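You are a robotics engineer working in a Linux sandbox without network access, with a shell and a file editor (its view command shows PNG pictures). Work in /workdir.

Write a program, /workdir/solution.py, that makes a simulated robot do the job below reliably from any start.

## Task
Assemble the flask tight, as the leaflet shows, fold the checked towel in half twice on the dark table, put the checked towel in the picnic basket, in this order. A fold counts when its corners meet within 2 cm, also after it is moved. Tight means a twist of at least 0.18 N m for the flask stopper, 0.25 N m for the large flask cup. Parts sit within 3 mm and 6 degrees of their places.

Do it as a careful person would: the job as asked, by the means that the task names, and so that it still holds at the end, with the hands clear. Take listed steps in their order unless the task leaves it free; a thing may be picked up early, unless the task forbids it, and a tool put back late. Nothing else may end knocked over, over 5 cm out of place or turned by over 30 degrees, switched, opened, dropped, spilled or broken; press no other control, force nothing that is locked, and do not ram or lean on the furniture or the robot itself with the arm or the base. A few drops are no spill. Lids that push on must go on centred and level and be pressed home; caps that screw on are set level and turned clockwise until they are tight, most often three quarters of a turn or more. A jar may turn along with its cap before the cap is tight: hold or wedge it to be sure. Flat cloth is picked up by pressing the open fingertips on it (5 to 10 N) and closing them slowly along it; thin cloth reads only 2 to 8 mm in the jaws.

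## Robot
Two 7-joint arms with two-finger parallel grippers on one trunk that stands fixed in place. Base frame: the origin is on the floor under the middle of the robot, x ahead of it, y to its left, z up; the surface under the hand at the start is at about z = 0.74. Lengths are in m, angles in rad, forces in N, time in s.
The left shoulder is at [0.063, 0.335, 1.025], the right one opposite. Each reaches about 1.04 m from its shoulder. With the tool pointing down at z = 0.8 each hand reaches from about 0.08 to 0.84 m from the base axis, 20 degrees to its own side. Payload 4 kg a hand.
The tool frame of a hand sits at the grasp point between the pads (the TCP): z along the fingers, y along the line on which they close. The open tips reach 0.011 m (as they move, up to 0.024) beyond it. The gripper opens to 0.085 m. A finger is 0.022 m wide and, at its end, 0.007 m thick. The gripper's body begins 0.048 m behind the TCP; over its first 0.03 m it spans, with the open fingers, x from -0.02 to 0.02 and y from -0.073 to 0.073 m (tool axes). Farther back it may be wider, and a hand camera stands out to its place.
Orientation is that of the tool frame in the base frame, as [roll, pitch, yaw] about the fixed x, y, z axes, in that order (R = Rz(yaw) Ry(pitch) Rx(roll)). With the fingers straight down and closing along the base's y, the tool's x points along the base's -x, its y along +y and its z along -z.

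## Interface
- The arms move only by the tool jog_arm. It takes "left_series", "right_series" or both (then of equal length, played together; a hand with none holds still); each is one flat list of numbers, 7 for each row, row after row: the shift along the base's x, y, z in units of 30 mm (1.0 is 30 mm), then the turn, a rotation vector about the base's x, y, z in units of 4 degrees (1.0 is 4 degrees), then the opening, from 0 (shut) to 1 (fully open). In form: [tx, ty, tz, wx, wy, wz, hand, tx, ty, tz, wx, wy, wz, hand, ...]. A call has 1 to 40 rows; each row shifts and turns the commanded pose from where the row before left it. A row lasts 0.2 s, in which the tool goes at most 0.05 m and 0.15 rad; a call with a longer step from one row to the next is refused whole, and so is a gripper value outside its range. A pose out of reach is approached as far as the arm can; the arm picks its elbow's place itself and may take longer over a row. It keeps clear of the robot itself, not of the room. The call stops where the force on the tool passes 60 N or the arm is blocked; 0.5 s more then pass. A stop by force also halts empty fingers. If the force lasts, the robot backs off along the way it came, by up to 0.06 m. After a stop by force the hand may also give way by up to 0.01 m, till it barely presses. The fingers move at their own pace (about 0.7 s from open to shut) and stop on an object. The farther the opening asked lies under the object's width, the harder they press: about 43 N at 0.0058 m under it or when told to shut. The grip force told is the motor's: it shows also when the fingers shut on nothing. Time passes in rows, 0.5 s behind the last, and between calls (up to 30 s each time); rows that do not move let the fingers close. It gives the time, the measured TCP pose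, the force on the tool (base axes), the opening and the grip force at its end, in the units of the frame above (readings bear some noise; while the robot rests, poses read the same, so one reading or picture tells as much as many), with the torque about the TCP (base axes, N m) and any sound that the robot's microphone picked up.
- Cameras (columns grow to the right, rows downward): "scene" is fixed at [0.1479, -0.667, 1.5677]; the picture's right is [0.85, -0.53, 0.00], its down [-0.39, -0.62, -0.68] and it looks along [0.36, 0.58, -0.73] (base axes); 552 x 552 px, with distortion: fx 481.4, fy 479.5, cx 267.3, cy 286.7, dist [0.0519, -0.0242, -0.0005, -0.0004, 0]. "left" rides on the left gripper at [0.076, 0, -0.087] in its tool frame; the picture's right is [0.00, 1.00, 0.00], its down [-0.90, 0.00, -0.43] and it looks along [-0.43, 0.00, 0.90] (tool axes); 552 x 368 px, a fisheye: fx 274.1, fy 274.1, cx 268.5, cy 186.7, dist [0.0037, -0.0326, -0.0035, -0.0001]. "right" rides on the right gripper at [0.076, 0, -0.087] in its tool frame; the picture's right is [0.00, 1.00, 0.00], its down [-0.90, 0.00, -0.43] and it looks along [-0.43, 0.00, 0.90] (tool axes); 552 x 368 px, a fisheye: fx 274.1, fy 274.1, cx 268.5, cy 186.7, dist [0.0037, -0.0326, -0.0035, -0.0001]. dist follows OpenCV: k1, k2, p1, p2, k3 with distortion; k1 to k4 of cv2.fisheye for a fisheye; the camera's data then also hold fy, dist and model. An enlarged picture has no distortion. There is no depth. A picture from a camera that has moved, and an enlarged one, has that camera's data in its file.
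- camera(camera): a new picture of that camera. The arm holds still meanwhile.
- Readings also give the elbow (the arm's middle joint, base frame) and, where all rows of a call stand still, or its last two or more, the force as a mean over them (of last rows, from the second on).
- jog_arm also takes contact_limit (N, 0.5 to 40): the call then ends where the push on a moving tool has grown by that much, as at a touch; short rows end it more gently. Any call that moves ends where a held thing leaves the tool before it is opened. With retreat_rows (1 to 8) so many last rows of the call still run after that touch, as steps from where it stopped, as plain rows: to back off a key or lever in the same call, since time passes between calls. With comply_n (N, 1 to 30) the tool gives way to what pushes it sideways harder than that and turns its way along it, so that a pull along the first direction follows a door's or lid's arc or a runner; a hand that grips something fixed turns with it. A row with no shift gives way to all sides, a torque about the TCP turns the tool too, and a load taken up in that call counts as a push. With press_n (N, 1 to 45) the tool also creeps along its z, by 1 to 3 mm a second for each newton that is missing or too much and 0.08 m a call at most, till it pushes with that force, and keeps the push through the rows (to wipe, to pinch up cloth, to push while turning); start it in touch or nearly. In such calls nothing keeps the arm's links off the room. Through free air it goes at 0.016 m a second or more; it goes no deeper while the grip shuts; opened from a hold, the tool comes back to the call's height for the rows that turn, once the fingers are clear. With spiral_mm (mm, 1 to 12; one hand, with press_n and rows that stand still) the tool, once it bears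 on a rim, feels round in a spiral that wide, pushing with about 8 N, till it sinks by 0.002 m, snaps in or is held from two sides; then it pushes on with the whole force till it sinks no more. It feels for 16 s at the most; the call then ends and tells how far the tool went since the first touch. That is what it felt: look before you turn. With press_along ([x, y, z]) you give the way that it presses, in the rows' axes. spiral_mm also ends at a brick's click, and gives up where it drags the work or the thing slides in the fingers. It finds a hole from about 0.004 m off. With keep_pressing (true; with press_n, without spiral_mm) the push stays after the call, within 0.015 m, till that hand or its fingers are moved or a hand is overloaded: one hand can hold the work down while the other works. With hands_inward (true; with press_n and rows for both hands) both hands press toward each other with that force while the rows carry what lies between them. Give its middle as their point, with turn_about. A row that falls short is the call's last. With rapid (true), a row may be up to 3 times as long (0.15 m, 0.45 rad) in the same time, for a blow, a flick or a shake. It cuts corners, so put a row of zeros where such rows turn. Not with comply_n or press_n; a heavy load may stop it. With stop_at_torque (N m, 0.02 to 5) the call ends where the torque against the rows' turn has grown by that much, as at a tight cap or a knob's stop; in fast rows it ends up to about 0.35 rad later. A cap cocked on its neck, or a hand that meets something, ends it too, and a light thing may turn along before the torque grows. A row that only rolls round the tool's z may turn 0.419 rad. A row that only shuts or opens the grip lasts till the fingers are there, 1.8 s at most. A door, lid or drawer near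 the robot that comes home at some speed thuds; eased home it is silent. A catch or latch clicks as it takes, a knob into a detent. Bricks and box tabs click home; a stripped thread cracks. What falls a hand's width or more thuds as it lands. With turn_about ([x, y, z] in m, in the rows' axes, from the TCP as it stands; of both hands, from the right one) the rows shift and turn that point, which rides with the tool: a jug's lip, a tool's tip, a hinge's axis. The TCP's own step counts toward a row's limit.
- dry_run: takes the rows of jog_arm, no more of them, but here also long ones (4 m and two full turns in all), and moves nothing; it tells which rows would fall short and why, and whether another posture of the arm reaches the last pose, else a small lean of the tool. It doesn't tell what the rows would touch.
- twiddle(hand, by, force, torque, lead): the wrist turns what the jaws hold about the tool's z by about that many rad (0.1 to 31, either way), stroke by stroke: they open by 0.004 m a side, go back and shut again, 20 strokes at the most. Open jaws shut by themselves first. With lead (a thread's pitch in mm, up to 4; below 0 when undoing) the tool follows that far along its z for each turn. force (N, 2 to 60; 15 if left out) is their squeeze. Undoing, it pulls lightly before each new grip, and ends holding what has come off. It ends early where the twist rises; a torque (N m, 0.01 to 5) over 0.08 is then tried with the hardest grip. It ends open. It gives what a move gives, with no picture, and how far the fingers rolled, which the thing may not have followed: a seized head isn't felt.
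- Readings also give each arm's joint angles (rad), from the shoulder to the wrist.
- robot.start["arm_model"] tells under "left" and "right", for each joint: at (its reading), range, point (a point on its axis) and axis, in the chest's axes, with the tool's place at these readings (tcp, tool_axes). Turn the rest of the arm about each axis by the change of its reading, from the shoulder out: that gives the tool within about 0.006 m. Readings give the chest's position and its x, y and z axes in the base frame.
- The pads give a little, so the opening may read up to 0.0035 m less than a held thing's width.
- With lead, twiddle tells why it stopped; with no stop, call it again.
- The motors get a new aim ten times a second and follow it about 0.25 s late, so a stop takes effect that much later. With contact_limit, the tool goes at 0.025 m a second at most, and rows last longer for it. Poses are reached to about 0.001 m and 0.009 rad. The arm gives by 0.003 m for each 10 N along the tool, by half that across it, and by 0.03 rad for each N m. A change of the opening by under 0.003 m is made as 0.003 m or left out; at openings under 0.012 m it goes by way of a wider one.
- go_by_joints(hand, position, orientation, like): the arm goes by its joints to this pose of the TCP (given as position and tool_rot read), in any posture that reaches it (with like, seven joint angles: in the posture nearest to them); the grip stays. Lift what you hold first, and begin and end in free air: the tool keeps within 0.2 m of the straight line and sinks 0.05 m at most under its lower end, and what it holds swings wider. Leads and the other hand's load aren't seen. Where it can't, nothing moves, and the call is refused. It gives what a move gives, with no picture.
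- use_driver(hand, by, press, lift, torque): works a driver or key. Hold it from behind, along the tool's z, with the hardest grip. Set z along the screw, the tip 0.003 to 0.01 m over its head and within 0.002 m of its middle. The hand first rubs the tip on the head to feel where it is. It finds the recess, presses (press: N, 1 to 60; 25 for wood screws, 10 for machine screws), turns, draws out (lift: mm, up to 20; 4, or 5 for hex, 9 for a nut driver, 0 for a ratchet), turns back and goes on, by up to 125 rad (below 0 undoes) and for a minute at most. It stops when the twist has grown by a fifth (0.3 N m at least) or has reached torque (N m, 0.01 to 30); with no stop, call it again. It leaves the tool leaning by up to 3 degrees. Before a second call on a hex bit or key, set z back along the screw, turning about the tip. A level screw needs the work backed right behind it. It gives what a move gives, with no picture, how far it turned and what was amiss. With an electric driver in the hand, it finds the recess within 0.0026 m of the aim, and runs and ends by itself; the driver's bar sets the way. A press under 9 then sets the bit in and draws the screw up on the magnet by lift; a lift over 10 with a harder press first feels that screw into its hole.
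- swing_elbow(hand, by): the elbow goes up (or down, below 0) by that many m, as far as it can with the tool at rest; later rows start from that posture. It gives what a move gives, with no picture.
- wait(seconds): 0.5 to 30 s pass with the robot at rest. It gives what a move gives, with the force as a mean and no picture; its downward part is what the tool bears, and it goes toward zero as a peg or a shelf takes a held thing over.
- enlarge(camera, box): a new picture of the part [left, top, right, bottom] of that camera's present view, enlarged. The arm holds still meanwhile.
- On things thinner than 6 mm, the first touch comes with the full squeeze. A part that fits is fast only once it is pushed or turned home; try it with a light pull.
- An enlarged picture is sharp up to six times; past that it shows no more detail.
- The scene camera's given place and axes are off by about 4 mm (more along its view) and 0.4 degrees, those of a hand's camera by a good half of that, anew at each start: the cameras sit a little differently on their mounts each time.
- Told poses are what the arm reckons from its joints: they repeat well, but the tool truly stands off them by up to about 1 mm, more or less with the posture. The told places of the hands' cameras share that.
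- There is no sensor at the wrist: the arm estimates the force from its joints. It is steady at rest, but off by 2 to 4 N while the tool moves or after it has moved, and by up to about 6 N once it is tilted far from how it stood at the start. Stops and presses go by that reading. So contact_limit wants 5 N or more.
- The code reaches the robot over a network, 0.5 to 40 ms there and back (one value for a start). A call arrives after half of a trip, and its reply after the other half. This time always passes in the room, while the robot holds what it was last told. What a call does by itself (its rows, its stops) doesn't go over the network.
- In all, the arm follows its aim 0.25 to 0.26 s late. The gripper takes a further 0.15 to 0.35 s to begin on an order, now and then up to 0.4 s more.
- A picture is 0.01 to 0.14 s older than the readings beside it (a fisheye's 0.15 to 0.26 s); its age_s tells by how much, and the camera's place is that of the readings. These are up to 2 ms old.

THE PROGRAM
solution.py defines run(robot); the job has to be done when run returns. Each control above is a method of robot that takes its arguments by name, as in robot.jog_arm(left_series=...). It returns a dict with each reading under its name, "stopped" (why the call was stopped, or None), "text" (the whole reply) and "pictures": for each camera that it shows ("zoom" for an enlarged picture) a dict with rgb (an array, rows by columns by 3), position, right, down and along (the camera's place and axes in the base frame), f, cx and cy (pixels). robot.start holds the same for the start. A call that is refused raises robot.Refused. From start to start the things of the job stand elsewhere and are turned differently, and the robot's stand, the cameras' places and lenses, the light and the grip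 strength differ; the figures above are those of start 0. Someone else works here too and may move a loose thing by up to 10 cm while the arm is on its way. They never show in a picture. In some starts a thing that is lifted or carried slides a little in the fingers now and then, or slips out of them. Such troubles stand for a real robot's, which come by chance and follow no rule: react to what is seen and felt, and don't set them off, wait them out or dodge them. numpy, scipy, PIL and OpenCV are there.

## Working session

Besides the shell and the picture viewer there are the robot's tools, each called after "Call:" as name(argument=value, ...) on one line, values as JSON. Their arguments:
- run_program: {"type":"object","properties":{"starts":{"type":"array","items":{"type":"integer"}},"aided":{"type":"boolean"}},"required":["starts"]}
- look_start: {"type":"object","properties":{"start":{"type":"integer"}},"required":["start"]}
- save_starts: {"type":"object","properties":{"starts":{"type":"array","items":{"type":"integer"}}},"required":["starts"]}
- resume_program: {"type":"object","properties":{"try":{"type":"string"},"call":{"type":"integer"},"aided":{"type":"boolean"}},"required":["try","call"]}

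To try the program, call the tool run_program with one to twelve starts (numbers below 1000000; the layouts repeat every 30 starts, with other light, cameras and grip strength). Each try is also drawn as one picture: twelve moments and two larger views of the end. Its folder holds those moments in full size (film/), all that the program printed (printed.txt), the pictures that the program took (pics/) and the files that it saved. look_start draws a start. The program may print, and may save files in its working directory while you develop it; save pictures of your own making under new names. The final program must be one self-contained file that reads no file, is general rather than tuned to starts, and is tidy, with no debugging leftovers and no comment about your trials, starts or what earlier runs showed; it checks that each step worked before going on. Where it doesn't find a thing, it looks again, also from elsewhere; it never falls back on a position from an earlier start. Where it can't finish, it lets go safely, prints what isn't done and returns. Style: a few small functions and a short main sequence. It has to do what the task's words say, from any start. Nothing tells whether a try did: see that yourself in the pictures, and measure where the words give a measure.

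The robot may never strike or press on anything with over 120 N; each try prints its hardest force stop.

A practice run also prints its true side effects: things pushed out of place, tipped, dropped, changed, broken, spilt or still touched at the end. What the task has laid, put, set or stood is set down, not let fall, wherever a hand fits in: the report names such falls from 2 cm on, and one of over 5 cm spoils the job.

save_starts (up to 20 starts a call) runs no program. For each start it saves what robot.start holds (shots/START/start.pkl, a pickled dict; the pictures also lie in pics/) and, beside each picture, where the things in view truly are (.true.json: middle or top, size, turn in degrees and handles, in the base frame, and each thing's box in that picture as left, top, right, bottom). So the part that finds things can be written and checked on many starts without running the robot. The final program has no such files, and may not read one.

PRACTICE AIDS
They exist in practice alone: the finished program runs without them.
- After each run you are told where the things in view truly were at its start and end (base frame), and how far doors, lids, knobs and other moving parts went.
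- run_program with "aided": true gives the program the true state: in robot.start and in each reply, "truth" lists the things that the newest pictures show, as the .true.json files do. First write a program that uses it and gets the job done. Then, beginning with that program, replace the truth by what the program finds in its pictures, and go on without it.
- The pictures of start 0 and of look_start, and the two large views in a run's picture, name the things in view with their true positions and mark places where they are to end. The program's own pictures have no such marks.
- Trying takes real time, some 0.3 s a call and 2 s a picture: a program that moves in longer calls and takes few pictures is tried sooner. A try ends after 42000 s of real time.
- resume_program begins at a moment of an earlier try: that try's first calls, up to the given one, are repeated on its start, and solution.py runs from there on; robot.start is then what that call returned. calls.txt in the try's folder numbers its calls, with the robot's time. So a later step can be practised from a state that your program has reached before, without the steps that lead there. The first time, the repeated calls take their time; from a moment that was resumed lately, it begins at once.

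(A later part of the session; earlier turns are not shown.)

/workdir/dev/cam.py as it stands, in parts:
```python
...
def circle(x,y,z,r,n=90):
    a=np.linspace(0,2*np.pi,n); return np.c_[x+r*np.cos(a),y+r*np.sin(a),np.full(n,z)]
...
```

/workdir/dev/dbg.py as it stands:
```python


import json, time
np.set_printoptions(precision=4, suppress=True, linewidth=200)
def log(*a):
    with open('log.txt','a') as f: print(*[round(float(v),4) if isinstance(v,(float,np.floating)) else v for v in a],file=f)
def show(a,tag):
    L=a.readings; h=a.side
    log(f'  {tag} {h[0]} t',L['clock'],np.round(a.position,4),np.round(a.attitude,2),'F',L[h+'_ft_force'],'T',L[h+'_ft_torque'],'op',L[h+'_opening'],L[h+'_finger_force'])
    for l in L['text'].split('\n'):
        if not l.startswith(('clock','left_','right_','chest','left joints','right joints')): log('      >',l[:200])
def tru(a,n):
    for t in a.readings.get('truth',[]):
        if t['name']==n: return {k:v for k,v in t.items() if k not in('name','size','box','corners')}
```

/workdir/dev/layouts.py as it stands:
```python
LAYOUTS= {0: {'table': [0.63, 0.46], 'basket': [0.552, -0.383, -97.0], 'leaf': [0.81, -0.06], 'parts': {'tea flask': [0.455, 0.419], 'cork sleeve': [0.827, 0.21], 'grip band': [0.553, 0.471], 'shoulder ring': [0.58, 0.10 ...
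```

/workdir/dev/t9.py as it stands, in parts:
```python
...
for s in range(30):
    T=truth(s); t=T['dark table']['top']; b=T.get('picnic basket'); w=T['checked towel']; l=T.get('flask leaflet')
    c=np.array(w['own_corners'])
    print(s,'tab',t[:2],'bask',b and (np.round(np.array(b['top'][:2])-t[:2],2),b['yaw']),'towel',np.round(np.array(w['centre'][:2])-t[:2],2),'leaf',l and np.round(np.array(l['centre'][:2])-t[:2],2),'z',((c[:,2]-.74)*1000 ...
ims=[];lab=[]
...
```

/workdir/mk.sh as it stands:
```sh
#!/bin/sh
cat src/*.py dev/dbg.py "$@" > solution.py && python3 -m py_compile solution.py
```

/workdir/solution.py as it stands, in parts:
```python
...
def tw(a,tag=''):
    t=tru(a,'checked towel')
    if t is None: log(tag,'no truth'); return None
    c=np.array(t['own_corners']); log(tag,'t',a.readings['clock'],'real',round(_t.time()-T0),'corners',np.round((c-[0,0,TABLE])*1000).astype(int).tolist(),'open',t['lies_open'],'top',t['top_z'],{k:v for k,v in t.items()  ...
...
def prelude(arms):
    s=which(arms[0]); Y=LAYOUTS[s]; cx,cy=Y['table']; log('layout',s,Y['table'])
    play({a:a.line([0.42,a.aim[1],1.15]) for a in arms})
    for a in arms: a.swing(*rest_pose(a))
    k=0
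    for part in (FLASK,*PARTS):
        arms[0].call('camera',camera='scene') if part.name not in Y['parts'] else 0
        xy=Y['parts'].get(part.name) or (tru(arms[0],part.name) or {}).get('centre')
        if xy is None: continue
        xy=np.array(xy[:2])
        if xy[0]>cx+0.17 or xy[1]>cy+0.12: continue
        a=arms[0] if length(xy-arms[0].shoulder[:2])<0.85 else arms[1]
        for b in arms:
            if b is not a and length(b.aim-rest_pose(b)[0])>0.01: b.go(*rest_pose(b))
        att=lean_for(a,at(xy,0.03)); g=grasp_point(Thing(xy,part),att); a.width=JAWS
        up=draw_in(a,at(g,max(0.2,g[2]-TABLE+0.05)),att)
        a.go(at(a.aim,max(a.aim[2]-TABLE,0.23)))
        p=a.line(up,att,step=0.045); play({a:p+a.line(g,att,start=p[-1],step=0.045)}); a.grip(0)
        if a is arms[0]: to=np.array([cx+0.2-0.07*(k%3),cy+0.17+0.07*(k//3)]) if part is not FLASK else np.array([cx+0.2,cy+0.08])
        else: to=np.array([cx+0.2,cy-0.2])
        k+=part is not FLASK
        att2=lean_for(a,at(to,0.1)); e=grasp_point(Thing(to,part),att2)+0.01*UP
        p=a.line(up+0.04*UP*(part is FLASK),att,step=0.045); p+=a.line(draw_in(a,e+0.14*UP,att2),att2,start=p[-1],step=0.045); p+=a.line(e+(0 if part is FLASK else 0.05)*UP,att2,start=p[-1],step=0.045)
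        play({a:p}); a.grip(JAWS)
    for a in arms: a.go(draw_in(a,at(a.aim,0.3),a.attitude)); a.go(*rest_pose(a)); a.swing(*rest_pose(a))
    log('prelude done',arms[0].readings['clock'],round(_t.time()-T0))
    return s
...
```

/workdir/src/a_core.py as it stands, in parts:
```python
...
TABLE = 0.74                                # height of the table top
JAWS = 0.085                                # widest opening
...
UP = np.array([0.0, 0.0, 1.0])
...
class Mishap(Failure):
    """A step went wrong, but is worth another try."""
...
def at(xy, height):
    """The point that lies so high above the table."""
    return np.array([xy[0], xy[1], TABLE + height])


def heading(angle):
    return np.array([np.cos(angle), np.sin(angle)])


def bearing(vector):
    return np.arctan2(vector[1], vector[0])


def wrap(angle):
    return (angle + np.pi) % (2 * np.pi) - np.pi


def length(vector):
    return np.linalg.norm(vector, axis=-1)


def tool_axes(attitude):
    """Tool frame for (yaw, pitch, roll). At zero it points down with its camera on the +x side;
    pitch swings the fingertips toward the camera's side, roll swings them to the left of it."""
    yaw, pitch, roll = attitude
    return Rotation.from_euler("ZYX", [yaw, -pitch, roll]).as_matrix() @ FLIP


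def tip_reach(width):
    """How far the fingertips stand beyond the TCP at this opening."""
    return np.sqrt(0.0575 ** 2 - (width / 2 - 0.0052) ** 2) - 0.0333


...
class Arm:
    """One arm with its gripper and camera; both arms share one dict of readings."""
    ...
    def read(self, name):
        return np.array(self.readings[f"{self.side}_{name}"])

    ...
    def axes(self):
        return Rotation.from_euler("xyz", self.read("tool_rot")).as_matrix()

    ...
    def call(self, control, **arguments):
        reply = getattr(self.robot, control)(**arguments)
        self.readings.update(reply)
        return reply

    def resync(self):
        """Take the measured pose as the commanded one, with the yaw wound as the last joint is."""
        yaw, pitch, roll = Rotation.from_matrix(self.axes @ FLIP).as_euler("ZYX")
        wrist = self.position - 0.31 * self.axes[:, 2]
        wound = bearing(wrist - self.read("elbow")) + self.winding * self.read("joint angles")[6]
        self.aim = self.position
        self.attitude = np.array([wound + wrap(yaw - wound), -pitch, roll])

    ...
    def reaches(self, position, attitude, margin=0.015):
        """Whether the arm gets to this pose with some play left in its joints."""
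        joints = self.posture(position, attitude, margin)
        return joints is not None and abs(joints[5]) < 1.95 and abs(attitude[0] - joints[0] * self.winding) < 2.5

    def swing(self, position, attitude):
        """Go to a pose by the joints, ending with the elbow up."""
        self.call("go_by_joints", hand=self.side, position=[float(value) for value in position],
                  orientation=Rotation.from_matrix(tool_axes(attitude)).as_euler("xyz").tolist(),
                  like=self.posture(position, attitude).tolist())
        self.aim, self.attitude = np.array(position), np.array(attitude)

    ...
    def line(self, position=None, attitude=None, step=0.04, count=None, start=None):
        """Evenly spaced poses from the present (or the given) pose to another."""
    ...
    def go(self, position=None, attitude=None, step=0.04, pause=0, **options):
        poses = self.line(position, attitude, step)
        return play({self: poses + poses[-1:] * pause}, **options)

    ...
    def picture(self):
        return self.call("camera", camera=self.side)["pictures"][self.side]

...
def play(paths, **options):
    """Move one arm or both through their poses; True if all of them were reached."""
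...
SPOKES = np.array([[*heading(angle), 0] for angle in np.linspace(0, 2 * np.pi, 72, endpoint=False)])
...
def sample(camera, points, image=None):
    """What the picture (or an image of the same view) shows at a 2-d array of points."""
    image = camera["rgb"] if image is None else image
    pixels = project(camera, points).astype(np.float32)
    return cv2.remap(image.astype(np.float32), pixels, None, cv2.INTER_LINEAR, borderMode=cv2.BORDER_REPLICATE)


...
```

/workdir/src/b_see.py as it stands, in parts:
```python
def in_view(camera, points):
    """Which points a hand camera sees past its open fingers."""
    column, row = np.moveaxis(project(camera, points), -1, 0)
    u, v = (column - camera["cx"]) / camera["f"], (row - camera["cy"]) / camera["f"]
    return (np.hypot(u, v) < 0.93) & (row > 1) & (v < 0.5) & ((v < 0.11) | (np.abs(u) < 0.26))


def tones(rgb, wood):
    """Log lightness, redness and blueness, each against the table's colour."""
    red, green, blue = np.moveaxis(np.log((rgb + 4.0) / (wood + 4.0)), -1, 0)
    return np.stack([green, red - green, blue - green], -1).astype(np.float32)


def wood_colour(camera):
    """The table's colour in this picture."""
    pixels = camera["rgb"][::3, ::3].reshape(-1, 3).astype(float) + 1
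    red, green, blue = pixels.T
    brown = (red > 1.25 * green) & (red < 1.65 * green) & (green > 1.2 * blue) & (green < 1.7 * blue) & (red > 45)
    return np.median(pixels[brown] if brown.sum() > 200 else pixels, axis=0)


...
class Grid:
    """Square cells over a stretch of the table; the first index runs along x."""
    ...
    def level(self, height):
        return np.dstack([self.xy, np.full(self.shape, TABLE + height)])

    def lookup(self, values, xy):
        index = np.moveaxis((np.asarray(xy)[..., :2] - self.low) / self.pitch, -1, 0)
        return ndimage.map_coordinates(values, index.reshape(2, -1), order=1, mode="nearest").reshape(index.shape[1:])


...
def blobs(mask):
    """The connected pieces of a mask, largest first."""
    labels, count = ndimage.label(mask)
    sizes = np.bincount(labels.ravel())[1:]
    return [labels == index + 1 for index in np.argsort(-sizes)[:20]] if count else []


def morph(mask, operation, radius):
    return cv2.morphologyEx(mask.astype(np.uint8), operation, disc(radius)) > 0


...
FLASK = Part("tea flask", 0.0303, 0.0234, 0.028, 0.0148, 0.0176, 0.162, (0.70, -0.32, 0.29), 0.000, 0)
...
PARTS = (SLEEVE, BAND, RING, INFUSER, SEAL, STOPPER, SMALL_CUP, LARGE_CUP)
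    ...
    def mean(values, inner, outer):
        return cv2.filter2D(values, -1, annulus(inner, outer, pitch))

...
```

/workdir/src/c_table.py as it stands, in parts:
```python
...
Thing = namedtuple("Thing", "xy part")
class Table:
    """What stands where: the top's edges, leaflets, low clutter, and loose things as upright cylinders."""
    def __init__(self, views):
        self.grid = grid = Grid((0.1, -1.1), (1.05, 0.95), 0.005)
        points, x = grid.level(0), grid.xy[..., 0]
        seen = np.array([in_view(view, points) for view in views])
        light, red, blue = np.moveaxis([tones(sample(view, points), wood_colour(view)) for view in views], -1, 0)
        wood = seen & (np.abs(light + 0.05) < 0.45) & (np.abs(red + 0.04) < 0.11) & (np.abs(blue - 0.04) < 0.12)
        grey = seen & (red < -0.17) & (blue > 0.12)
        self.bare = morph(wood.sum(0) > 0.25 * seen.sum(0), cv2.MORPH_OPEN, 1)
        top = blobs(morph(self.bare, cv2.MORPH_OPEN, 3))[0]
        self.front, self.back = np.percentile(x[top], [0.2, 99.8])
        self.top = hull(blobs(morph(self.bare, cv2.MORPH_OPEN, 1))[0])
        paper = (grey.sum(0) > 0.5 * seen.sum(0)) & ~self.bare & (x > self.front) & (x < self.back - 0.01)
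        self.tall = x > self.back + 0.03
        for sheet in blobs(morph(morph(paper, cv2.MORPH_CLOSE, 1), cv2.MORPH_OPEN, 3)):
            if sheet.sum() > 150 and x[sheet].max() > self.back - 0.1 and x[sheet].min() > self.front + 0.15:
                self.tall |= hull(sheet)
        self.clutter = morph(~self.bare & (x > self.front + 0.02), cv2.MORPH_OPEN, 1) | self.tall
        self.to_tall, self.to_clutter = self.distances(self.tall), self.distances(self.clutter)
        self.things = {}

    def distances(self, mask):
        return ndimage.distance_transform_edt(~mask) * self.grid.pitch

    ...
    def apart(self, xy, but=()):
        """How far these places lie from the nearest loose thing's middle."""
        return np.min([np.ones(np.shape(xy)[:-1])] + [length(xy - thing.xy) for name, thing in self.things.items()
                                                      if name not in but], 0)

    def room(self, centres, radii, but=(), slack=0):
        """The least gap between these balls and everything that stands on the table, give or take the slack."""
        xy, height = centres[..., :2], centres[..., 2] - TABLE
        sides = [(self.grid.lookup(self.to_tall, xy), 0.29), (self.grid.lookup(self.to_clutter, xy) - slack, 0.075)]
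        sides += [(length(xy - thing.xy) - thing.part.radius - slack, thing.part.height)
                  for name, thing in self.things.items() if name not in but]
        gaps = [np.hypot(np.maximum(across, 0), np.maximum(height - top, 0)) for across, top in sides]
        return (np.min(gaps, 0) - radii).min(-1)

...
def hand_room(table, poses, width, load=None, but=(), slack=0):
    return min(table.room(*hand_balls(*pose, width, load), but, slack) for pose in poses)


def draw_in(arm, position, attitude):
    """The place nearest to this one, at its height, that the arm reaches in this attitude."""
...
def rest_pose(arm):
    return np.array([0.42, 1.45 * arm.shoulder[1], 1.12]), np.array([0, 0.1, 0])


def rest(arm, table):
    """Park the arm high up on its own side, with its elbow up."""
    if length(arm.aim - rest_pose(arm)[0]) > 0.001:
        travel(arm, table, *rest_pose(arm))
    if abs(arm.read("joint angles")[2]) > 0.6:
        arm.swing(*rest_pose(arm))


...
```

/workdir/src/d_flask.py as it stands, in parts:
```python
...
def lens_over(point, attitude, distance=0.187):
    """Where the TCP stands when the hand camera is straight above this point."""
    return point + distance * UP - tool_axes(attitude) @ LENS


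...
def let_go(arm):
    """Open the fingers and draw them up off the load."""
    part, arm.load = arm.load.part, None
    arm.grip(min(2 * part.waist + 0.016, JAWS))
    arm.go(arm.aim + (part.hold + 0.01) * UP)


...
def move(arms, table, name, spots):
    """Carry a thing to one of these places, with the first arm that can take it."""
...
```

View /workdir/pics/m.png

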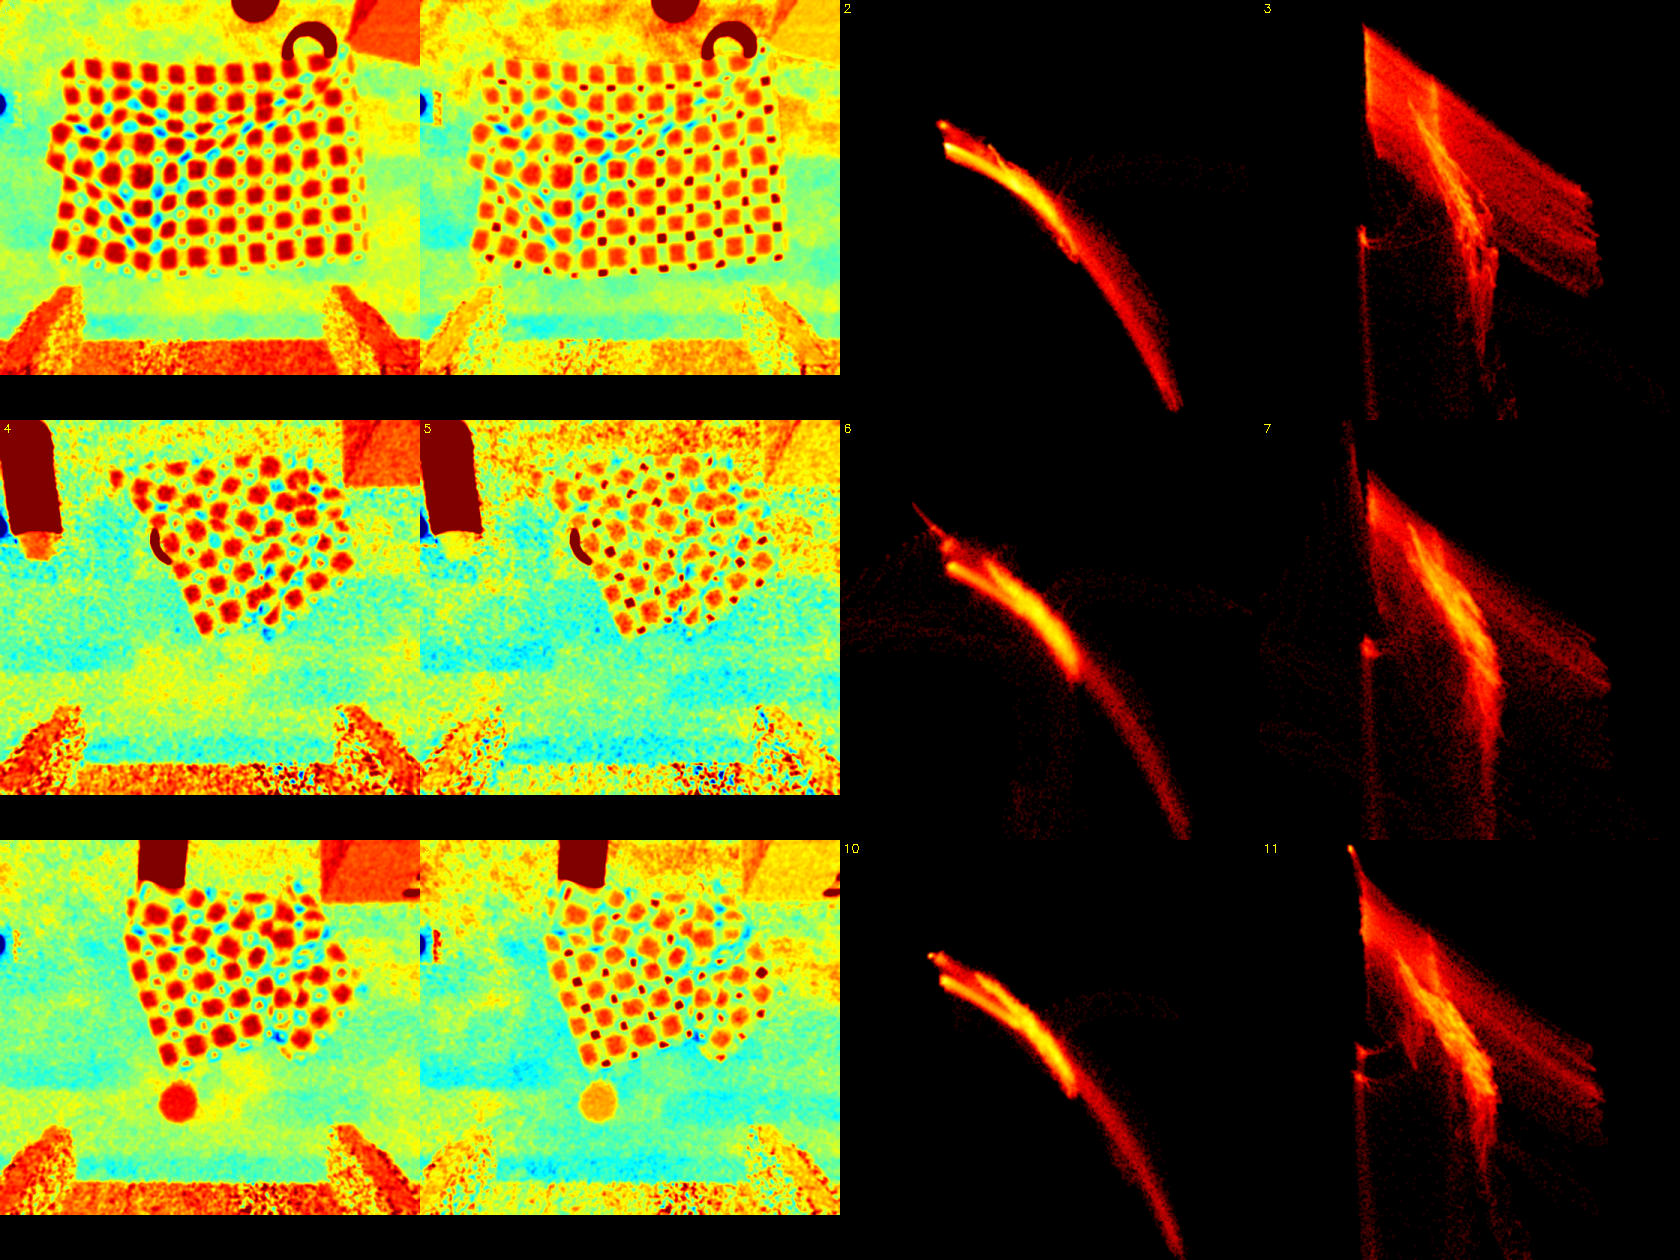

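```bash
cd /workdir && python3 - <<'E'
import re
p='src/c_table.py'; s=open(p).read()
s=s.replace('''        self.tall = x > self.back + 0.03
''','''        self.tall = np.zeros(grid.shape, bool)
''')
s=s.replace('''        sides = [(self.grid.lookup(self.to_tall, xy), 0.29), (self.grid.lookup(self.to_clutter, xy) - slack, 0.075)]
''','''        foot = xy - np.multiply.outer(height.clip(0, 0.29), [0.24, 0])        # leaflets lean back
        sides = [(self.grid.lookup(self.to_tall, foot), 0.29), (self.back + 0.03 - xy[..., 0], 9),
                 (self.grid.lookup(self.to_clutter, xy) - slack, 0.075)]
''')
s=s.replace('''self.clutter = morph(~self.bare & (x > self.front + 0.02), cv2.MORPH_OPEN, 1) | self.tall''','''self.clutter = morph(~self.bare & (x > self.front + 0.02), cv2.MORPH_OPEN, 1) | self.tall''')
open(p,'w').write(s)
E
cat > src/e_towel.py <<'E'


# ---------------------------------------------------------------- handling cloth

LONG, SHORT = 0.43, 0.28                    # the towel's sides
BITE = 0.03                                 # how much cloth a pinch gathers
INSET = 0.02                                # how far inside a hem it is made


def tcp_for(tips, attitude, width=0.0):
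    """Where the TCP stands when the lowest edge of the fingertips is at this point."""
    return tips + 0.011 * abs(np.sin(attitude[1])) * UP - tip_reach(width) * tool_axes(attitude)[:, 2]


def tips_of(arm):
    return arm.position + tip_reach(arm.width) * arm.axes[:, 2]


def stance(arm, table, tips, yaw):
    """(strain, pose) that puts the fingertips at this point, as near to upright and to this yaw as can be."""
    options = [(abs(turn) + abs(pitch - 0.1) ** 1.5, yaw + turn, pitch)
               for turn in np.arange(-1.6, 1.7, 0.2) for pitch in np.arange(-0.4, 0.95, 0.1)]
    for strain, *angles in sorted(options):
        attitude = np.array([*angles, 0])
        pose = tcp_for(tips, attitude), attitude
        if arm.reaches(*pose) and hand_room(table, [pose], BITE) > 0.003:
            return strain, pose
    return np.inf, None


def plan(table, ways):
    """(strain, poses for each arm) to lead each arm's fingertips through its (point, yaw) stations."""
    stances = {arm: [stance(arm, table, *station) for station in way] for arm, way in ways.items()}
    strain = sum(strain for way in stances.values() for strain, _ in way)
    return strain, {arm: [pose for _, pose in way] for arm, way in stances.items()}


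def follow(routes, step=0.03, pause=0, **options):
    """Lead the arms through their poses in step with each other; True if they got to the end."""
    paths = {arm: [(arm.aim, arm.attitude)] for arm in routes}
    for goals in zip(*routes.values()):
        if any(goal is None for goal in goals):
            raise Mishap("the towel is out of reach")
        count = max(len(arm.line(*goal, step, start=paths[arm][-1])) for arm, goal in zip(routes, goals))
        for arm, goal in zip(routes, goals):
            paths[arm] += arm.line(*goal, count=count, start=paths[arm][-1])
    return play({arm: poses[1:] + poses[-1:] * pause for arm, poses in paths.items()}, **options)


def shift(arms, offset, **options):
    return follow({arm: [(arm.aim + offset, arm.attitude)] for arm in arms}, **options)


def pinch(table, grips, bite=BITE, force=7):
    """Press each arm's open fingertips on the cloth at its (xy, yaw) and close them along it."""
    poses = {arm: stance(arm, table, at(xy, 0.002), yaw)[1] for arm, (xy, yaw) in grips.items()}
    if any(pose is None for pose in poses.values()):
        raise Mishap("the towel is out of reach")
    for arm in grips:
        arm.width = bite
    follow({arm: [(position + 0.1 * UP, attitude), (position + 0.008 * UP, attitude)]
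            for arm, (position, attitude) in poses.items()}, step=0.04)
    widths = [bite] * 4 + [*np.linspace(bite, 0, 7)[1:], 0, 0]
    rows = [float(value) for width in widths for value in (0, 0, 0, 0, 0, 0, width / JAWS)]
    next(iter(grips)).call("jog_arm", **{f"{arm.side}_series": rows for arm in grips},
                           press_n=force, press_along=[0, 0, -1])
    for arm in grips:
        arm.width = 0
        arm.resync()
        show(arm, "pinched")
    shift(grips, 0.02 * UP)
    return [arm for arm in grips if arm.opening > 0.0007]


def release(arms):
    for arm in arms:
        arm.width = BITE + 0.005
    shift(arms, 0 * UP)
    shift(arms, 0.08 * UP, step=0.02)


def abreast(arms, middle, height, axis, span):
    """Stations for hands that hold the towel so far apart along this bearing, the first on its near end."""
    offsets = (-span / 2, span / 2) if len(arms) == 2 else (0,)
    return [at(middle + offset * heading(axis), height) for offset in offsets]


def carry_plan(table, arms, stations, span):
    """Plan to carry the towel through (middle, height, axis) stations, the hands turning with the axis."""
    axis_now = bearing(tips_of(arms[-1]) - tips_of(arms[0])) if len(arms) == 2 else stations[0][2]
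    ways = {arm: [(abreast(arms, *station, span)[index], arm.attitude[0] + wrap(station[2] - axis_now))
                  for station in stations] for index, arm in enumerate(arms)}
    return plan(table, ways)


def stretch(arms, table, zone):
    """Lift the towel and draw the hands apart till it is taut; returns their distance."""
    middle, span = np.array([zone.near + 0.1, zone.y]), length(tips_of(arms[1]) - tips_of(arms[0]))
    axis = bearing(tips_of(arms[1]) - tips_of(arms[0]))
    here = (tips_of(arms[0]) + tips_of(arms[1]))[:2] / 2
    follow(carry_plan(table, arms, [(here, 0.2, axis), (middle, 0.42, -np.pi / 2)], span - 0.01)[1], step=0.04)
    follow(carry_plan(table, arms, [(middle, 0.42, -np.pi / 2)], 0.53)[1], contact_limit=5)
    for arm in arms:
        show(arm, "taut")
    return length(tips_of(arms[1]) - tips_of(arms[0])) - 0.008


def lay_out(arms, table, zone, span):
    """Lay the hanging towel down so that it trails behind the hands."""
    if span > SHORT + 0.04:
        edge, end = table.front - 0.04, zone.near + SHORT - INSET
        ways = [[((x, zone.y), height, -np.pi / 2) for x, height in
                 ((edge, 0.38), (edge, 0.18), (edge + 0.17, 0.07), (end - 0.03, 0.02), (end, 0.004))]]
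    else:
        ways = [[((zone.near + SHORT / 2, zone.y + sign * y), height, axis) for y, height in
                 ((-0.31, 0.45), (-0.17, 0.36), (0.14, 0.05), (LONG / 2 - INSET, 0.004))]
                for sign in (1, -1) for axis in (0, -np.pi)]
    plans = [carry_plan(table, arms, way, span) for way in ways]
    log("lay", span, [round(p[0], 1) for p in plans])
    routes = min(plans, key=lambda option: option[0])[1]
    follow({arm: poses[:1] for arm, poses in routes.items()}, pause=3)
    scene(arms[0], "hang")
    follow({arm: poses[1:] for arm, poses in routes.items()})
    for arm in arms:
        show(arm, "laid")
    release(arms)


Zone = namedtuple("Zone", "near y")         # the flat towel's near hem and its middle


def look_down(arms, table, zone):
    """A picture from each hand, high over its half of the zone."""
    attitude = np.array([0, 0.4, 0])
    routes = {}
    for arm in arms:
        arm.width = JAWS
        lens = at((zone.near + 0.07, zone.y - 0.17 * arm.winding), 0)
        routes[arm] = [(draw_in(arm, at(arm.aim, max(arm.aim[2] - TABLE, 0.15)), arm.attitude), arm.attitude),
                       (lens_over(lens, attitude, 0.42), attitude)]
    follow(routes, step=0.045, pause=3)
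    return [arm.picture() for arm in arms]


def towel_mask(views, table, grid):
    """Which cells the towel covers."""
    points = grid.level(0.003)
    seen = np.array([in_view(view, points) for view in views])
    light, red, blue = np.moveaxis([tones(cv2.blur(sample(view, points), (3, 3)), wood_colour(view))
                                    for view in views], -1, 0)
    free = (grid.xy[..., 0] > table.front) & (table.grid.lookup(table.to_tall, grid.xy) > 0.005)
    orange = (seen & (red > 0.14) & (blue < -0.15) & (light > -0.3)).any(0) & free
    cream = (seen & (red < -0.19) & (light > -0.1)).any(0) & free
    cloth = (~seen | (light > 0.2) | (red < -0.15) | (blue < -0.15)).all(0) & free
    cloth &= morph(orange, cv2.MORPH_DILATE, 20) & morph(cream, cv2.MORPH_DILATE, 14)
    pieces = blobs(morph(morph(cloth, cv2.MORPH_CLOSE, 3), cv2.MORPH_OPEN, 3))
    return ndimage.binary_fill_holes(pieces[0]) if pieces else cloth
E
cat > dev/cloth.py <<'E'

import time as _t, pickle
T0=_t.time()
def tw(a,tag=''):
    t=tru(a,'checked towel')
    if t is None: log(tag,'no truth'); return None
    c=np.array(t['own_corners']); log(tag,'t',a.readings['clock'],'real',round(_t.time()-T0),'corners',np.round((c-[0,0,TABLE])*1000).astype(int).tolist(),'open',t['lies_open'],'top',t['top_z'],{k:v for k,v in t.items() if k not in('centre','own_corners','lies_open','top_z')}); return c
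def scene(a,tag=''):
    a.call('camera',camera='scene'); return tw(a,tag)
def arms_of(robot):
    R=dict(robot.start); return Arm(robot,'left',R),Arm(robot,'right',R)
def which(a):
    a.call('camera',camera='scene'); b=tru(a,'picnic basket')['top']
    return min(LAYOUTS,key=lambda s:length(np.array(LAYOUTS[s]['basket'][:2])-b[:2]))
def true_table(s):
    Y=LAYOUTS[s]; cx,cy=Y['table']; t=Table.__new__(Table); t.grid=g=Grid((0.1,-1.1),(1.05,0.95),0.005); x,y=np.moveaxis(g.xy,-1,0)
    t.front,t.back=cx-0.25,cx+0.25; t.top=(abs(x-cx)<0.25)&(abs(y-cy)<1)
    t.tall=(x>Y['leaf'][0]-0.0725)&(abs(y-Y['leaf'][1])<0.21)|(x>cx+0.08)&(y>cy+0.2)
    b=Y['basket']; t.clutter=t.tall|(abs(x-b[0])<0.16)&(abs(y-b[1])<0.125)|(y>cy+0.11)
    t.to_tall,t.to_clutter=t.distances(t.tall),t.distances(t.clutter); t.things={}
    depth=Y['leaf'][0]-0.0725-t.front
    zone=Zone(t.front+np.clip((depth-SHORT)/2-0.01,-0.01,0.02),float(np.clip(0,b[1]+0.125+0.26,cy+0.11-0.3)))
    return t,zone
def prelude(arms):
    """set the loose parts down along the back of the table, by their true places"""
    s=which(arms[0]); Y=LAYOUTS[s]; cx,cy=Y['table']; table,zone=true_table(s); log('layout',s,Y['table'],zone)
    play({a:a.line([0.42,a.aim[1],1.15]) for a in arms})
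    for a in arms: a.swing(*rest_pose(a))
    byname={p.name:p for p in (FLASK,*PARTS)}; gone=set()
    def update():
        for n,p in byname.items():
            t=tru(arms[0],n)
            if t and n not in gone: table.things[n]=Thing(np.array(t['centre'][:2]),p)
    for n,xy in Y['parts'].items(): table.things[n]=Thing(np.array(xy),byname[n])
    arms[0].call('camera',camera='scene'); update()
    global locate
    def locate(arm,table,name):
        arm.picture(); update(); return table.things[name].xy
    inside=lambda xy:(xy[...,0]<zone.near+0.37)&(xy[...,1]<zone.y+0.4)
    for k in range(14):
        todo=[n for n,t in table.things.items() if inside(t.xy)]
        if not todo: break
        n=min(todo,key=lambda n:-table.things[n].xy[1]-0.3*(n==FLASK.name))
        xy=table.grid.xy[::2,::2].reshape(-1,2); xy=xy[~inside(xy)&(table.grid.lookup(table.to_clutter,xy)>0.03)&(xy[:,0]<table.back-0.03)&(xy[:,0]>table.front+0.03)&(table.apart(xy,[n])>0.068)]
        xy=xy[np.argsort(-xy[:,0]-0.3*xy[:,1])]
        try: move(arms,table,n,xy)
        except Failure as f:
            log('prelude',f)
            for a in arms:
                if a.load: a.go(at([table.front-0.06,a.aim[1]],0.2),(0,0,0)); let_go(a)
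            if not isinstance(f,Mishap): table.things.pop(n,None); gone.add(n)
            else: arms[0].picture(); update()
    for a in arms: rest(a,table)
    log('prelude done',arms[0].readings['clock'],round(_t.time()-T0),{n:t.xy for n,t in table.things.items()})
    return s,table,zone
N=[0]
def sight(arms,table,zone):
    views=look_down(arms,table,zone); c=tw(arms[1],'sight %d'%N[0])
    if c is None: c=scene(arms[0])
    g=Grid((table.front-0.04,zone.y-0.62),(table.front+0.42,zone.y+0.45),0.002); m=towel_mask(views,table,g)
    pickle.dump((views,c,table.front,zone.near,zone.y),open('sight%d.pkl'%N[0],'wb'))
    P=g.level(0.002); im=np.where((g.xy[...,1]>g.xy[m][:,1].mean()+9*np.sign(zone.y-g.xy[m][:,1].mean()))[...,None],sample(views[0],P),sample(views[1],P))[...,::-1].astype(np.uint8)
    im[m&~morph(m,cv2.MORPH_ERODE,1)]=(0,255,0); im=im[::-1,::-1].copy()
    for k,p in enumerate(c):
        q=np.array(g.shape)-1-(p[:2]-g.low)/g.pitch; cv2.circle(im,(int(q[1]),int(q[0])),3,(255,0,0),1); cv2.putText(im,str(k),(int(q[1])+5,int(q[0])),0,0.4,(255,0,0),1)
    cv2.imwrite('sight%d.png'%N[0],im); N[0]+=1
    return g,m,c
E
cat > dev/x6.py <<'E'
def inward(g,m,xy,d=0.027):
    near=g.xy[m&(length(g.xy-xy)<0.04)]
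    v=near.mean(0)-xy; return xy+d*v/length(v)
def run(robot):
    arms=L,R=arms_of(robot); s,table,zone=prelude(arms)
    for it in range(4):
        g,m,c=sight(arms,table,zone)
        d=[length(c[i]-c[(i+1)%4]) for i in range(4)]; log('sides',d)
        if min(d[0],d[2])>0.40 and min(d[1],d[3])>0.26: break
        depth=ndimage.distance_transform_edt(m)*g.pitch; out=ndimage.distance_transform_edt(~m)*g.pitch
        free=[k for k in range(4) if c[k,2]<TABLE+0.008 and c[k,2]>TABLE-0.003 and (g.lookup(m.astype(float),c[k,:2]+0.02*SPOKES[:,:2]).mean()<0.4) and g.lookup(out,c[k,:2])<0.012] if it else []
        log('free',free)
        pairs=[p for p in ((0,1),(2,3),(1,2),(3,0)) if set(p)<=set(free) and length(c[p[0]]-c[p[1]])>0.15]
        pts=g.xy[depth>0.018]
        if pairs: P=[inward(g,m,c[k,:2]) for k in pairs[0]]
        elif free:
            a=inward(g,m,c[free[0],:2]); P=[a,pts[np.argmax(length(pts-a))]]
        else:
            a=pts[np.argmax(length(pts-pts.mean(0)))]; b=pts[np.argmax(length(pts-a))]; P=[pts[np.argmax(length(pts-b))],b]
        P.sort(key=lambda p:-p[1]); log('grasp',pairs,P)
        ax=bearing(P[1]-P[0]); yaw=np.clip(ax+np.pi/2,-0.8,0.8)
        try:
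            held=pinch(table,{L:(P[0],yaw),R:(P[1],yaw)})
            if len(held)<2: log('missed'); release(arms); continue
            span=stretch(arms,table,zone); lay_out(arms,table,zone,span)
        except Mishap as e: log('MISHAP',e); release(arms)
    else: sight(arms,table,zone)
E
./mk.sh dev/layouts.py dev/cloth.py dev/x6.py
```

```text
(no output)
```

Call:
run_program(starts=[2,5,10,13,21,29], aided=true)

```text
start 2: the program ran to its end; ended at 274 s after 140 calls; force stops 0; side effects: none; picture: runs/022_start2/film.png
truly, at the start (base frame, m): tea flask middle [0.514, 0.281, 0.821], turned 170.0 degrees; cork sleeve middle [0.651, 0.192, 0.77], turned -117.0 degrees; grip band middle [0.392, 0.292, 0.749], turned -10.0 degrees; shoulder ring middle [0.513, 0.378, 0.745], turned 99.0 degrees; leaf infuser middle [0.707, 0.432, 0.765], turned 135.0 degrees; stopper seal middle [0.559, 0.093, 0.746], turned -3.0 degrees; small flask cup middle [0.542, 0.171, 0.764], turned -117.0 degrees; flask stopper middle [0.611, 0.275, 0.751], turned -125.0 degrees; large flask cup middle [0.635, 0.383, 0.771], turned -4.0 degrees; checked towel middle [0.547, -0.132, 0.762], its own corners [[0.534, -0.098, 0.741], [0.655, -0.196, 0.772], [0.568, -0.145, 0.798], [0.458, -0.041, 0.741]], 23% lying open; dark table top [0.58, 0.41, 0.74], turned -90.0 degrees; picnic basket top [0.512, -0.433, 0.745], turned -93.0 degrees; flask leaflet middle [0.757, -0.14, 0.883], turned -89.0 degrees
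truly, at the end (base frame, m): tea flask middle [0.74, 0.37, 0.821], turned -130.0 degrees; cork sleeve middle [0.74, 0.15, 0.77], turned -49.0 degrees; grip band middle [0.759, 0.219, 0.749], turned -113.0 degrees; shoulder ring middle [0.75, 0.49, 0.745], turned 176.0 degrees; leaf infuser middle [0.707, 0.432, 0.765], turned 135.0 degrees; stopper seal middle [0.6, 0.489, 0.746], turned 108.0 degrees; small flask cup middle [0.641, 0.419, 0.764], turned -66.0 degrees; flask stopper middle [0.67, 0.49, 0.752], turned -14.0 degrees; large flask cup middle [0.759, 0.29, 0.771], turned 82.0 degrees; checked towel middle [0.496, 0.004, 0.742], its own corners [[0.347, 0.215, 0.741], [0.344, -0.207, 0.754], [0.658, -0.203, 0.752], [0.634, 0.219, 0.744]], 97% lying open; dark table top [0.58, 0.41, 0.74], turned -90.0 degrees; picnic basket top [0.512, -0.433, 0.745], turned -93.0 degrees; picnic basket middle [0.512, -0.433, 0.767], turned -93.0 degrees; flask leaflet middle [0.757, -0.14, 0.883], turned -89.0 degrees

start 5: the program ran to its end; ended at 272 s after 140 calls; force stops 0; side effects: none; picture: runs/022_start5/film.png
truly, at the start (base frame, m): tea flask middle [0.534, 0.405, 0.821], turned -8.0 degrees; cork sleeve middle [0.585, 0.504, 0.77], turned -12.0 degrees; grip band middle [0.622, 0.143, 0.749], turned 65.0 degrees; shoulder ring middle [0.427, 0.197, 0.745], turned 148.0 degrees; leaf infuser middle [0.373, 0.299, 0.765], turned -19.0 degrees; stopper seal middle [0.422, 0.514, 0.746], turned -91.0 degrees; small flask cup middle [0.521, 0.198, 0.764], turned 144.0 degrees; flask stopper middle [0.553, 0.302, 0.751], turned 146.0 degrees; large flask cup middle [0.665, 0.379, 0.771], turned 161.0 degrees; checked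 towel middle [0.468, -0.068, 0.761], its own corners [[0.465, -0.03, 0.741], [0.571, -0.124, 0.749], [0.481, -0.083, 0.791], [0.399, 0.047, 0.741]], 25% lying open; dark table top [0.58, 0.51, 0.74], turned -90.0 degrees; picnic basket top [0.579, -0.356, 0.745], turned -95.0 degrees; flask leaflet middle [0.765, 0.006, 0.883], turned -91.0 degrees
truly, at the end (base frame, m): tea flask middle [0.718, 0.497, 0.821], turned 2.0 degrees; cork sleeve middle [0.585, 0.504, 0.77], turned -12.0 degrees; grip band middle [0.671, 0.43, 0.749], turned 134.0 degrees; shoulder ring middle [0.641, 0.57, 0.745], turned -134.0 degrees; leaf infuser middle [0.76, 0.348, 0.765], turned -88.0 degrees; stopper seal middle [0.422, 0.514, 0.746], turned -91.0 degrees; small flask cup middle [0.76, 0.28, 0.764], turned -130.0 degrees; flask stopper middle [0.761, 0.419, 0.752], turned 86.0 degrees; large flask cup middle [0.72, 0.579, 0.771], turned -139.0 degrees; checked towel middle [0.569, 0.074, 0.745], its own corners [[0.408, 0.153, 0.741], [0.659, -0.144, 0.741], [0.45, 0.036, 0.758], [0.672, 0.26, 0.741]], 47% lying open; dark table top [0.58, 0.51, 0.74], turned -90.0 degrees; picnic basket top [0.579, -0.356, 0.745], turned -95.0 degrees; picnic basket middle [0.579, -0.356, 0.767], turned -95.0 degrees

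start 10: the program ran to its end; ended at 248 s after 117 calls; force stops 0; side effects: none; picture: runs/022_start10/film.png
truly, at the start (base frame, m): tea flask middle [0.381, 0.576, 0.821], turned -138.0 degrees; cork sleeve middle [0.571, 0.578, 0.77], turned -44.0 degrees; grip band middle [0.655, 0.423, 0.749], turned 121.0 degrees; shoulder ring middle [0.45, 0.469, 0.745], turned -96.0 degrees; leaf infuser middle [0.7, 0.544, 0.765], turned -175.0 degrees; stopper seal middle [0.468, 0.6, 0.746], turned 11.0 degrees; small flask cup middle [0.573, 0.494, 0.764], turned 87.0 degrees; flask stopper middle [0.57, 0.21, 0.751], turned 7.0 degrees; large flask cup middle [0.375, 0.381, 0.771], turned 101.0 degrees; checked towel middle [0.473, 0.101, 0.763], its own corners [[0.474, 0.151, 0.741], [0.536, 0.076, 0.778], [0.483, 0.091, 0.795], [0.385, 0.195, 0.741]], 24% lying open; dark table top [0.58, 0.61, 0.74], turned -90.0 degrees; picnic basket top [0.609, -0.241, 0.745], turned -87.0 degrees; flask leaflet middle [0.704, 0.102, 0.883], turned -92.0 degrees
truly, at the end (base frame, m): tea flask middle [0.381, 0.576, 0.821], turned -138.0 degrees; cork sleeve middle [0.571, 0.578, 0.77], turned -44.0 degrees; grip band middle [0.77, 0.389, 0.749], turned -119.0 degrees; shoulder ring middle [0.711, 0.619, 0.745], turned -70.0 degrees; leaf infuser middle [0.7, 0.544, 0.765], turned -175.0 degrees; stopper seal middle [0.468, 0.6, 0.746], turned 11.0 degrees; small flask cup middle [0.751, 0.489, 0.764], turned -33.0 degrees; flask stopper middle [0.711, 0.43, 0.752], turned 170.0 degrees; large flask cup middle [0.67, 0.68, 0.771], turned 178.0 degrees; checked towel middle [0.565, 0.152, 0.747], its own corners [[0.394, 0.259, 0.741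], [0.593, -0.099, 0.741], [0.549, 0.017, 0.743], [0.569, 0.385, 0.741]], 47% lying open; dark table top [0.58, 0.61, 0.74], turned -90.0 degrees; picnic basket top [0.609, -0.241, 0.745], turned -87.0 degrees; flask leaflet middle [0.704, 0.102, 0.883], turned -92.0 degrees; picnic basket middle [0.609, -0.241, 0.767], turned -87.0 degrees

start 13: the program ran to its end; ended at 298 s after 147 calls; force stops 0; side effects: none; picture: runs/022_start13/film.png
truly, at the start (base frame, m): tea flask middle [0.696, 0.4, 0.821], turned -51.0 degrees; cork sleeve middle [0.457, 0.668, 0.77], turned 179.0 degrees; grip band middle [0.588, 0.185, 0.749], turned -87.0 degrees; shoulder ring middle [0.521, 0.494, 0.745], turned -107.0 degrees; leaf infuser middle [0.504, 0.412, 0.765], turned -176.0 degrees; stopper seal middle [0.426, 0.482, 0.746], turned -109.0 degrees; small flask cup middle [0.596, 0.276, 0.764], turned 167.0 degrees; flask stopper middle [0.417, 0.289, 0.751], turned -150.0 degrees; large flask cup middle [0.656, 0.536, 0.771], turned 46.0 degrees; checked towel middle [0.59, 0.006, 0.762], its own corners [[0.622, 0.047, 0.741], [0.637, -0.063, 0.777], [0.595, -0.035, 0.794], [0.53, 0.065, 0.741]], 27% lying open; dark table top [0.63, 0.56, 0.74], turned -90.0 degrees; picnic basket top [0.658, -0.281, 0.745], turned -84.0 degrees; flask leaflet middle [0.774, 0.119, 0.883], turned -93.0 degrees
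truly, at the end (base frame, m): tea flask middle [0.681, 0.61, 0.821], turned -34.0 degrees; cork sleeve middle [0.457, 0.668, 0.77], turned 179.0 degrees; grip band middle [0.55, 0.51, 0.749], turned -57.0 degrees; shoulder ring middle [0.75, 0.51, 0.745], turned -136.0 degrees; leaf infuser middle [0.601, 0.638, 0.765], turned -73.0 degrees; stopper seal middle [0.771, 0.39, 0.746], turned -66.0 degrees; small flask cup middle [0.529, 0.64, 0.764], turned -115.0 degrees; flask stopper middle [0.59, 0.57, 0.752], turned -176.0 degrees; large flask cup middle [0.656, 0.536, 0.771], turned 46.0 degrees; checked towel middle [0.585, 0.05, 0.745], its own corners [[0.4, 0.136, 0.746], [0.608, -0.175, 0.741], [0.448, -0.004, 0.741], [0.668, 0.292, 0.742]], 57% lying open; dark table top [0.63, 0.56, 0.74], turned -90.0 degrees; picnic basket top [0.658, -0.281, 0.745], turned -84.0 degrees; flask leaflet middle [0.774, 0.119, 0.883], turned -93.0 degrees; picnic basket middle [0.658, -0.281, 0.767], turned -84.0 degrees

start 21: the program crashed; ended at 212 s after 125 calls; force stops 0; side effects: flask collar on the floor; flask seal on the floor; flask small cup on the floor; flask large cup on the floor; picture: runs/022_start21/film.png
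truly, at the start (base frame, m): tea flask middle [0.706, -0.241, 0.821], turned 68.0 degrees; cork sleeve middle [0.659, -0.045, 0.77], turned 108.0 degrees; grip band middle [0.606, -0.37, 0.749], turned 127.0 degrees; shoulder ring middle [0.545, -0.215, 0.745], turned -152.0 degrees; leaf infuser middle [0.581, 0.064, 0.765], turned -137.0 degrees; stopper seal middle [0.597, -0.137, 0.746], turned -46.0 degrees; small flask cup middle [0.422, 0.036, 0.764], turned -177.0 degrees; flask stopper middle [0.462, -0.341, 0.751], turned 5.0 degrees; large flask cup middle [0.491, -0.037, 0.771], turned 13.0 degrees; checked towel middle [0.465, -0.547, 0.763], its own corners [[0.482, -0.486, 0.741], [0.564, -0.601, 0.792], [0.47, -0.572, 0.803], [0.427, -0.438, 0.741]], 25% lying open; dark table top [0.58, 0.01, 0.74], turned -90.0 degrees; picnic basket top [0.528, -0.856, 0.745], turned -90.0 degrees; flask leaflet middle [0.759, -0.511, 0.883], turned -90.0 degrees; red airlock middle [0.63, 0.143, 0.778], turned -90.0 degrees
truly, at the end (base frame, m): 
Traceback (most recent call last):
  File "solution.py", line 1115, in run
    g,m,c=sight(arms,table,zone)
          ~~~~~^^^^^^^^^^^^^^^^^
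  File "solution.py", line 1105, in sight
    for k,p in enumerate(c):
               ~~~~~~~~~^^^
TypeError: 'NoneType' object is not iterable

start 29: the program ran to its end; ended at 319 s after 149 calls; force stops 0; side effects: flask seal on the floor; flask small cup on the floor; picture: runs/022_start29/film.png
truly, at the start (base frame, m): tea flask middle [0.539, -0.053, 0.821], turned -166.0 degrees; cork sleeve middle [0.582, 0.069, 0.77], turned -106.0 degrees; grip band middle [0.282, 0.222, 0.749], turned 81.0 degrees; shoulder ring middle [0.572, 0.21, 0.745], turned -8.0 degrees; leaf infuser middle [0.48, 0.101, 0.765], turned 62.0 degrees; stopper seal middle [0.489, -0.178, 0.746], turned 41.0 degrees; small flask cup middle [0.339, -0.15, 0.764], turned 10.0 degrees; flask stopper middle [0.653, 0.144, 0.751], turned -77.0 degrees; large flask cup middle [0.403, 0.09, 0.771], turned 106.0 degrees; checked towel middle [0.39, -0.349, 0.763], its own corners [[0.41, -0.282, 0.741], [0.461, -0.457, 0.741], [0.375, -0.369, 0.815], [0.358, -0.236, 0.741]], 26% lying open; dark table top [0.48, 0.21, 0.74], turned -90.0 degrees; picnic basket top [0.426, -0.602, 0.745], turned -90.0 degrees; flask leaflet middle [0.664, -0.315, 0.883], turned -90.0 degrees; picnic basket middle [0.426, -0.602, 0.767], turned -90.0 degrees
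truly, at the end (base frame, m): tea flask middle [0.686, 0.289, 0.821], turned 108.0 degrees; cork sleeve middle [0.621, 0.05, 0.77], turned -105.0 degrees; grip band middle [0.68, 0.082, 0.749], turned -99.0 degrees; shoulder ring middle [0.67, 0.209, 0.745], turned -59.0 degrees; leaf infuser middle [0.679, 0.011, 0.765], turned -58.0 degrees; flask stopper middle [0.653, 0.144, 0.751], turned -77.0 degrees; large flask cup middle [0.639, -0.049, 0.771], turned -151.0 degrees; checked towel middle [0.388, 0.067, 0.745], its own corners [[0.53, -0.067, 0.741], [0.295, -0.097, 0.741], [0.34, 0.143, 0.741], [0.406, 0.215, 0.741]], 64% lying open; dark table top [0.48, 0.21, 0.74], turned -90.0 degrees; picnic basket top [0.426, -0.602, 0.745], turned -90.0 degrees; yellow vented lid middle [0.315, 0.39, 0.75], turned -90.0 degrees; airlock bell middle [0.41, 0.4, 0.755], turned -90.0 degrees; red airlock middle [0.53, 0.343, 0.778], turned -90.0 degrees; red vented lid middle [0.315, 0.465, 0.75], turned -90.0 degrees; blue airlock middle [0.53, 0.405, 0.778], turned -90.0 degrees; airlock bell middle [0.41, 0.47, 0.755], turned -90.0 degrees
```

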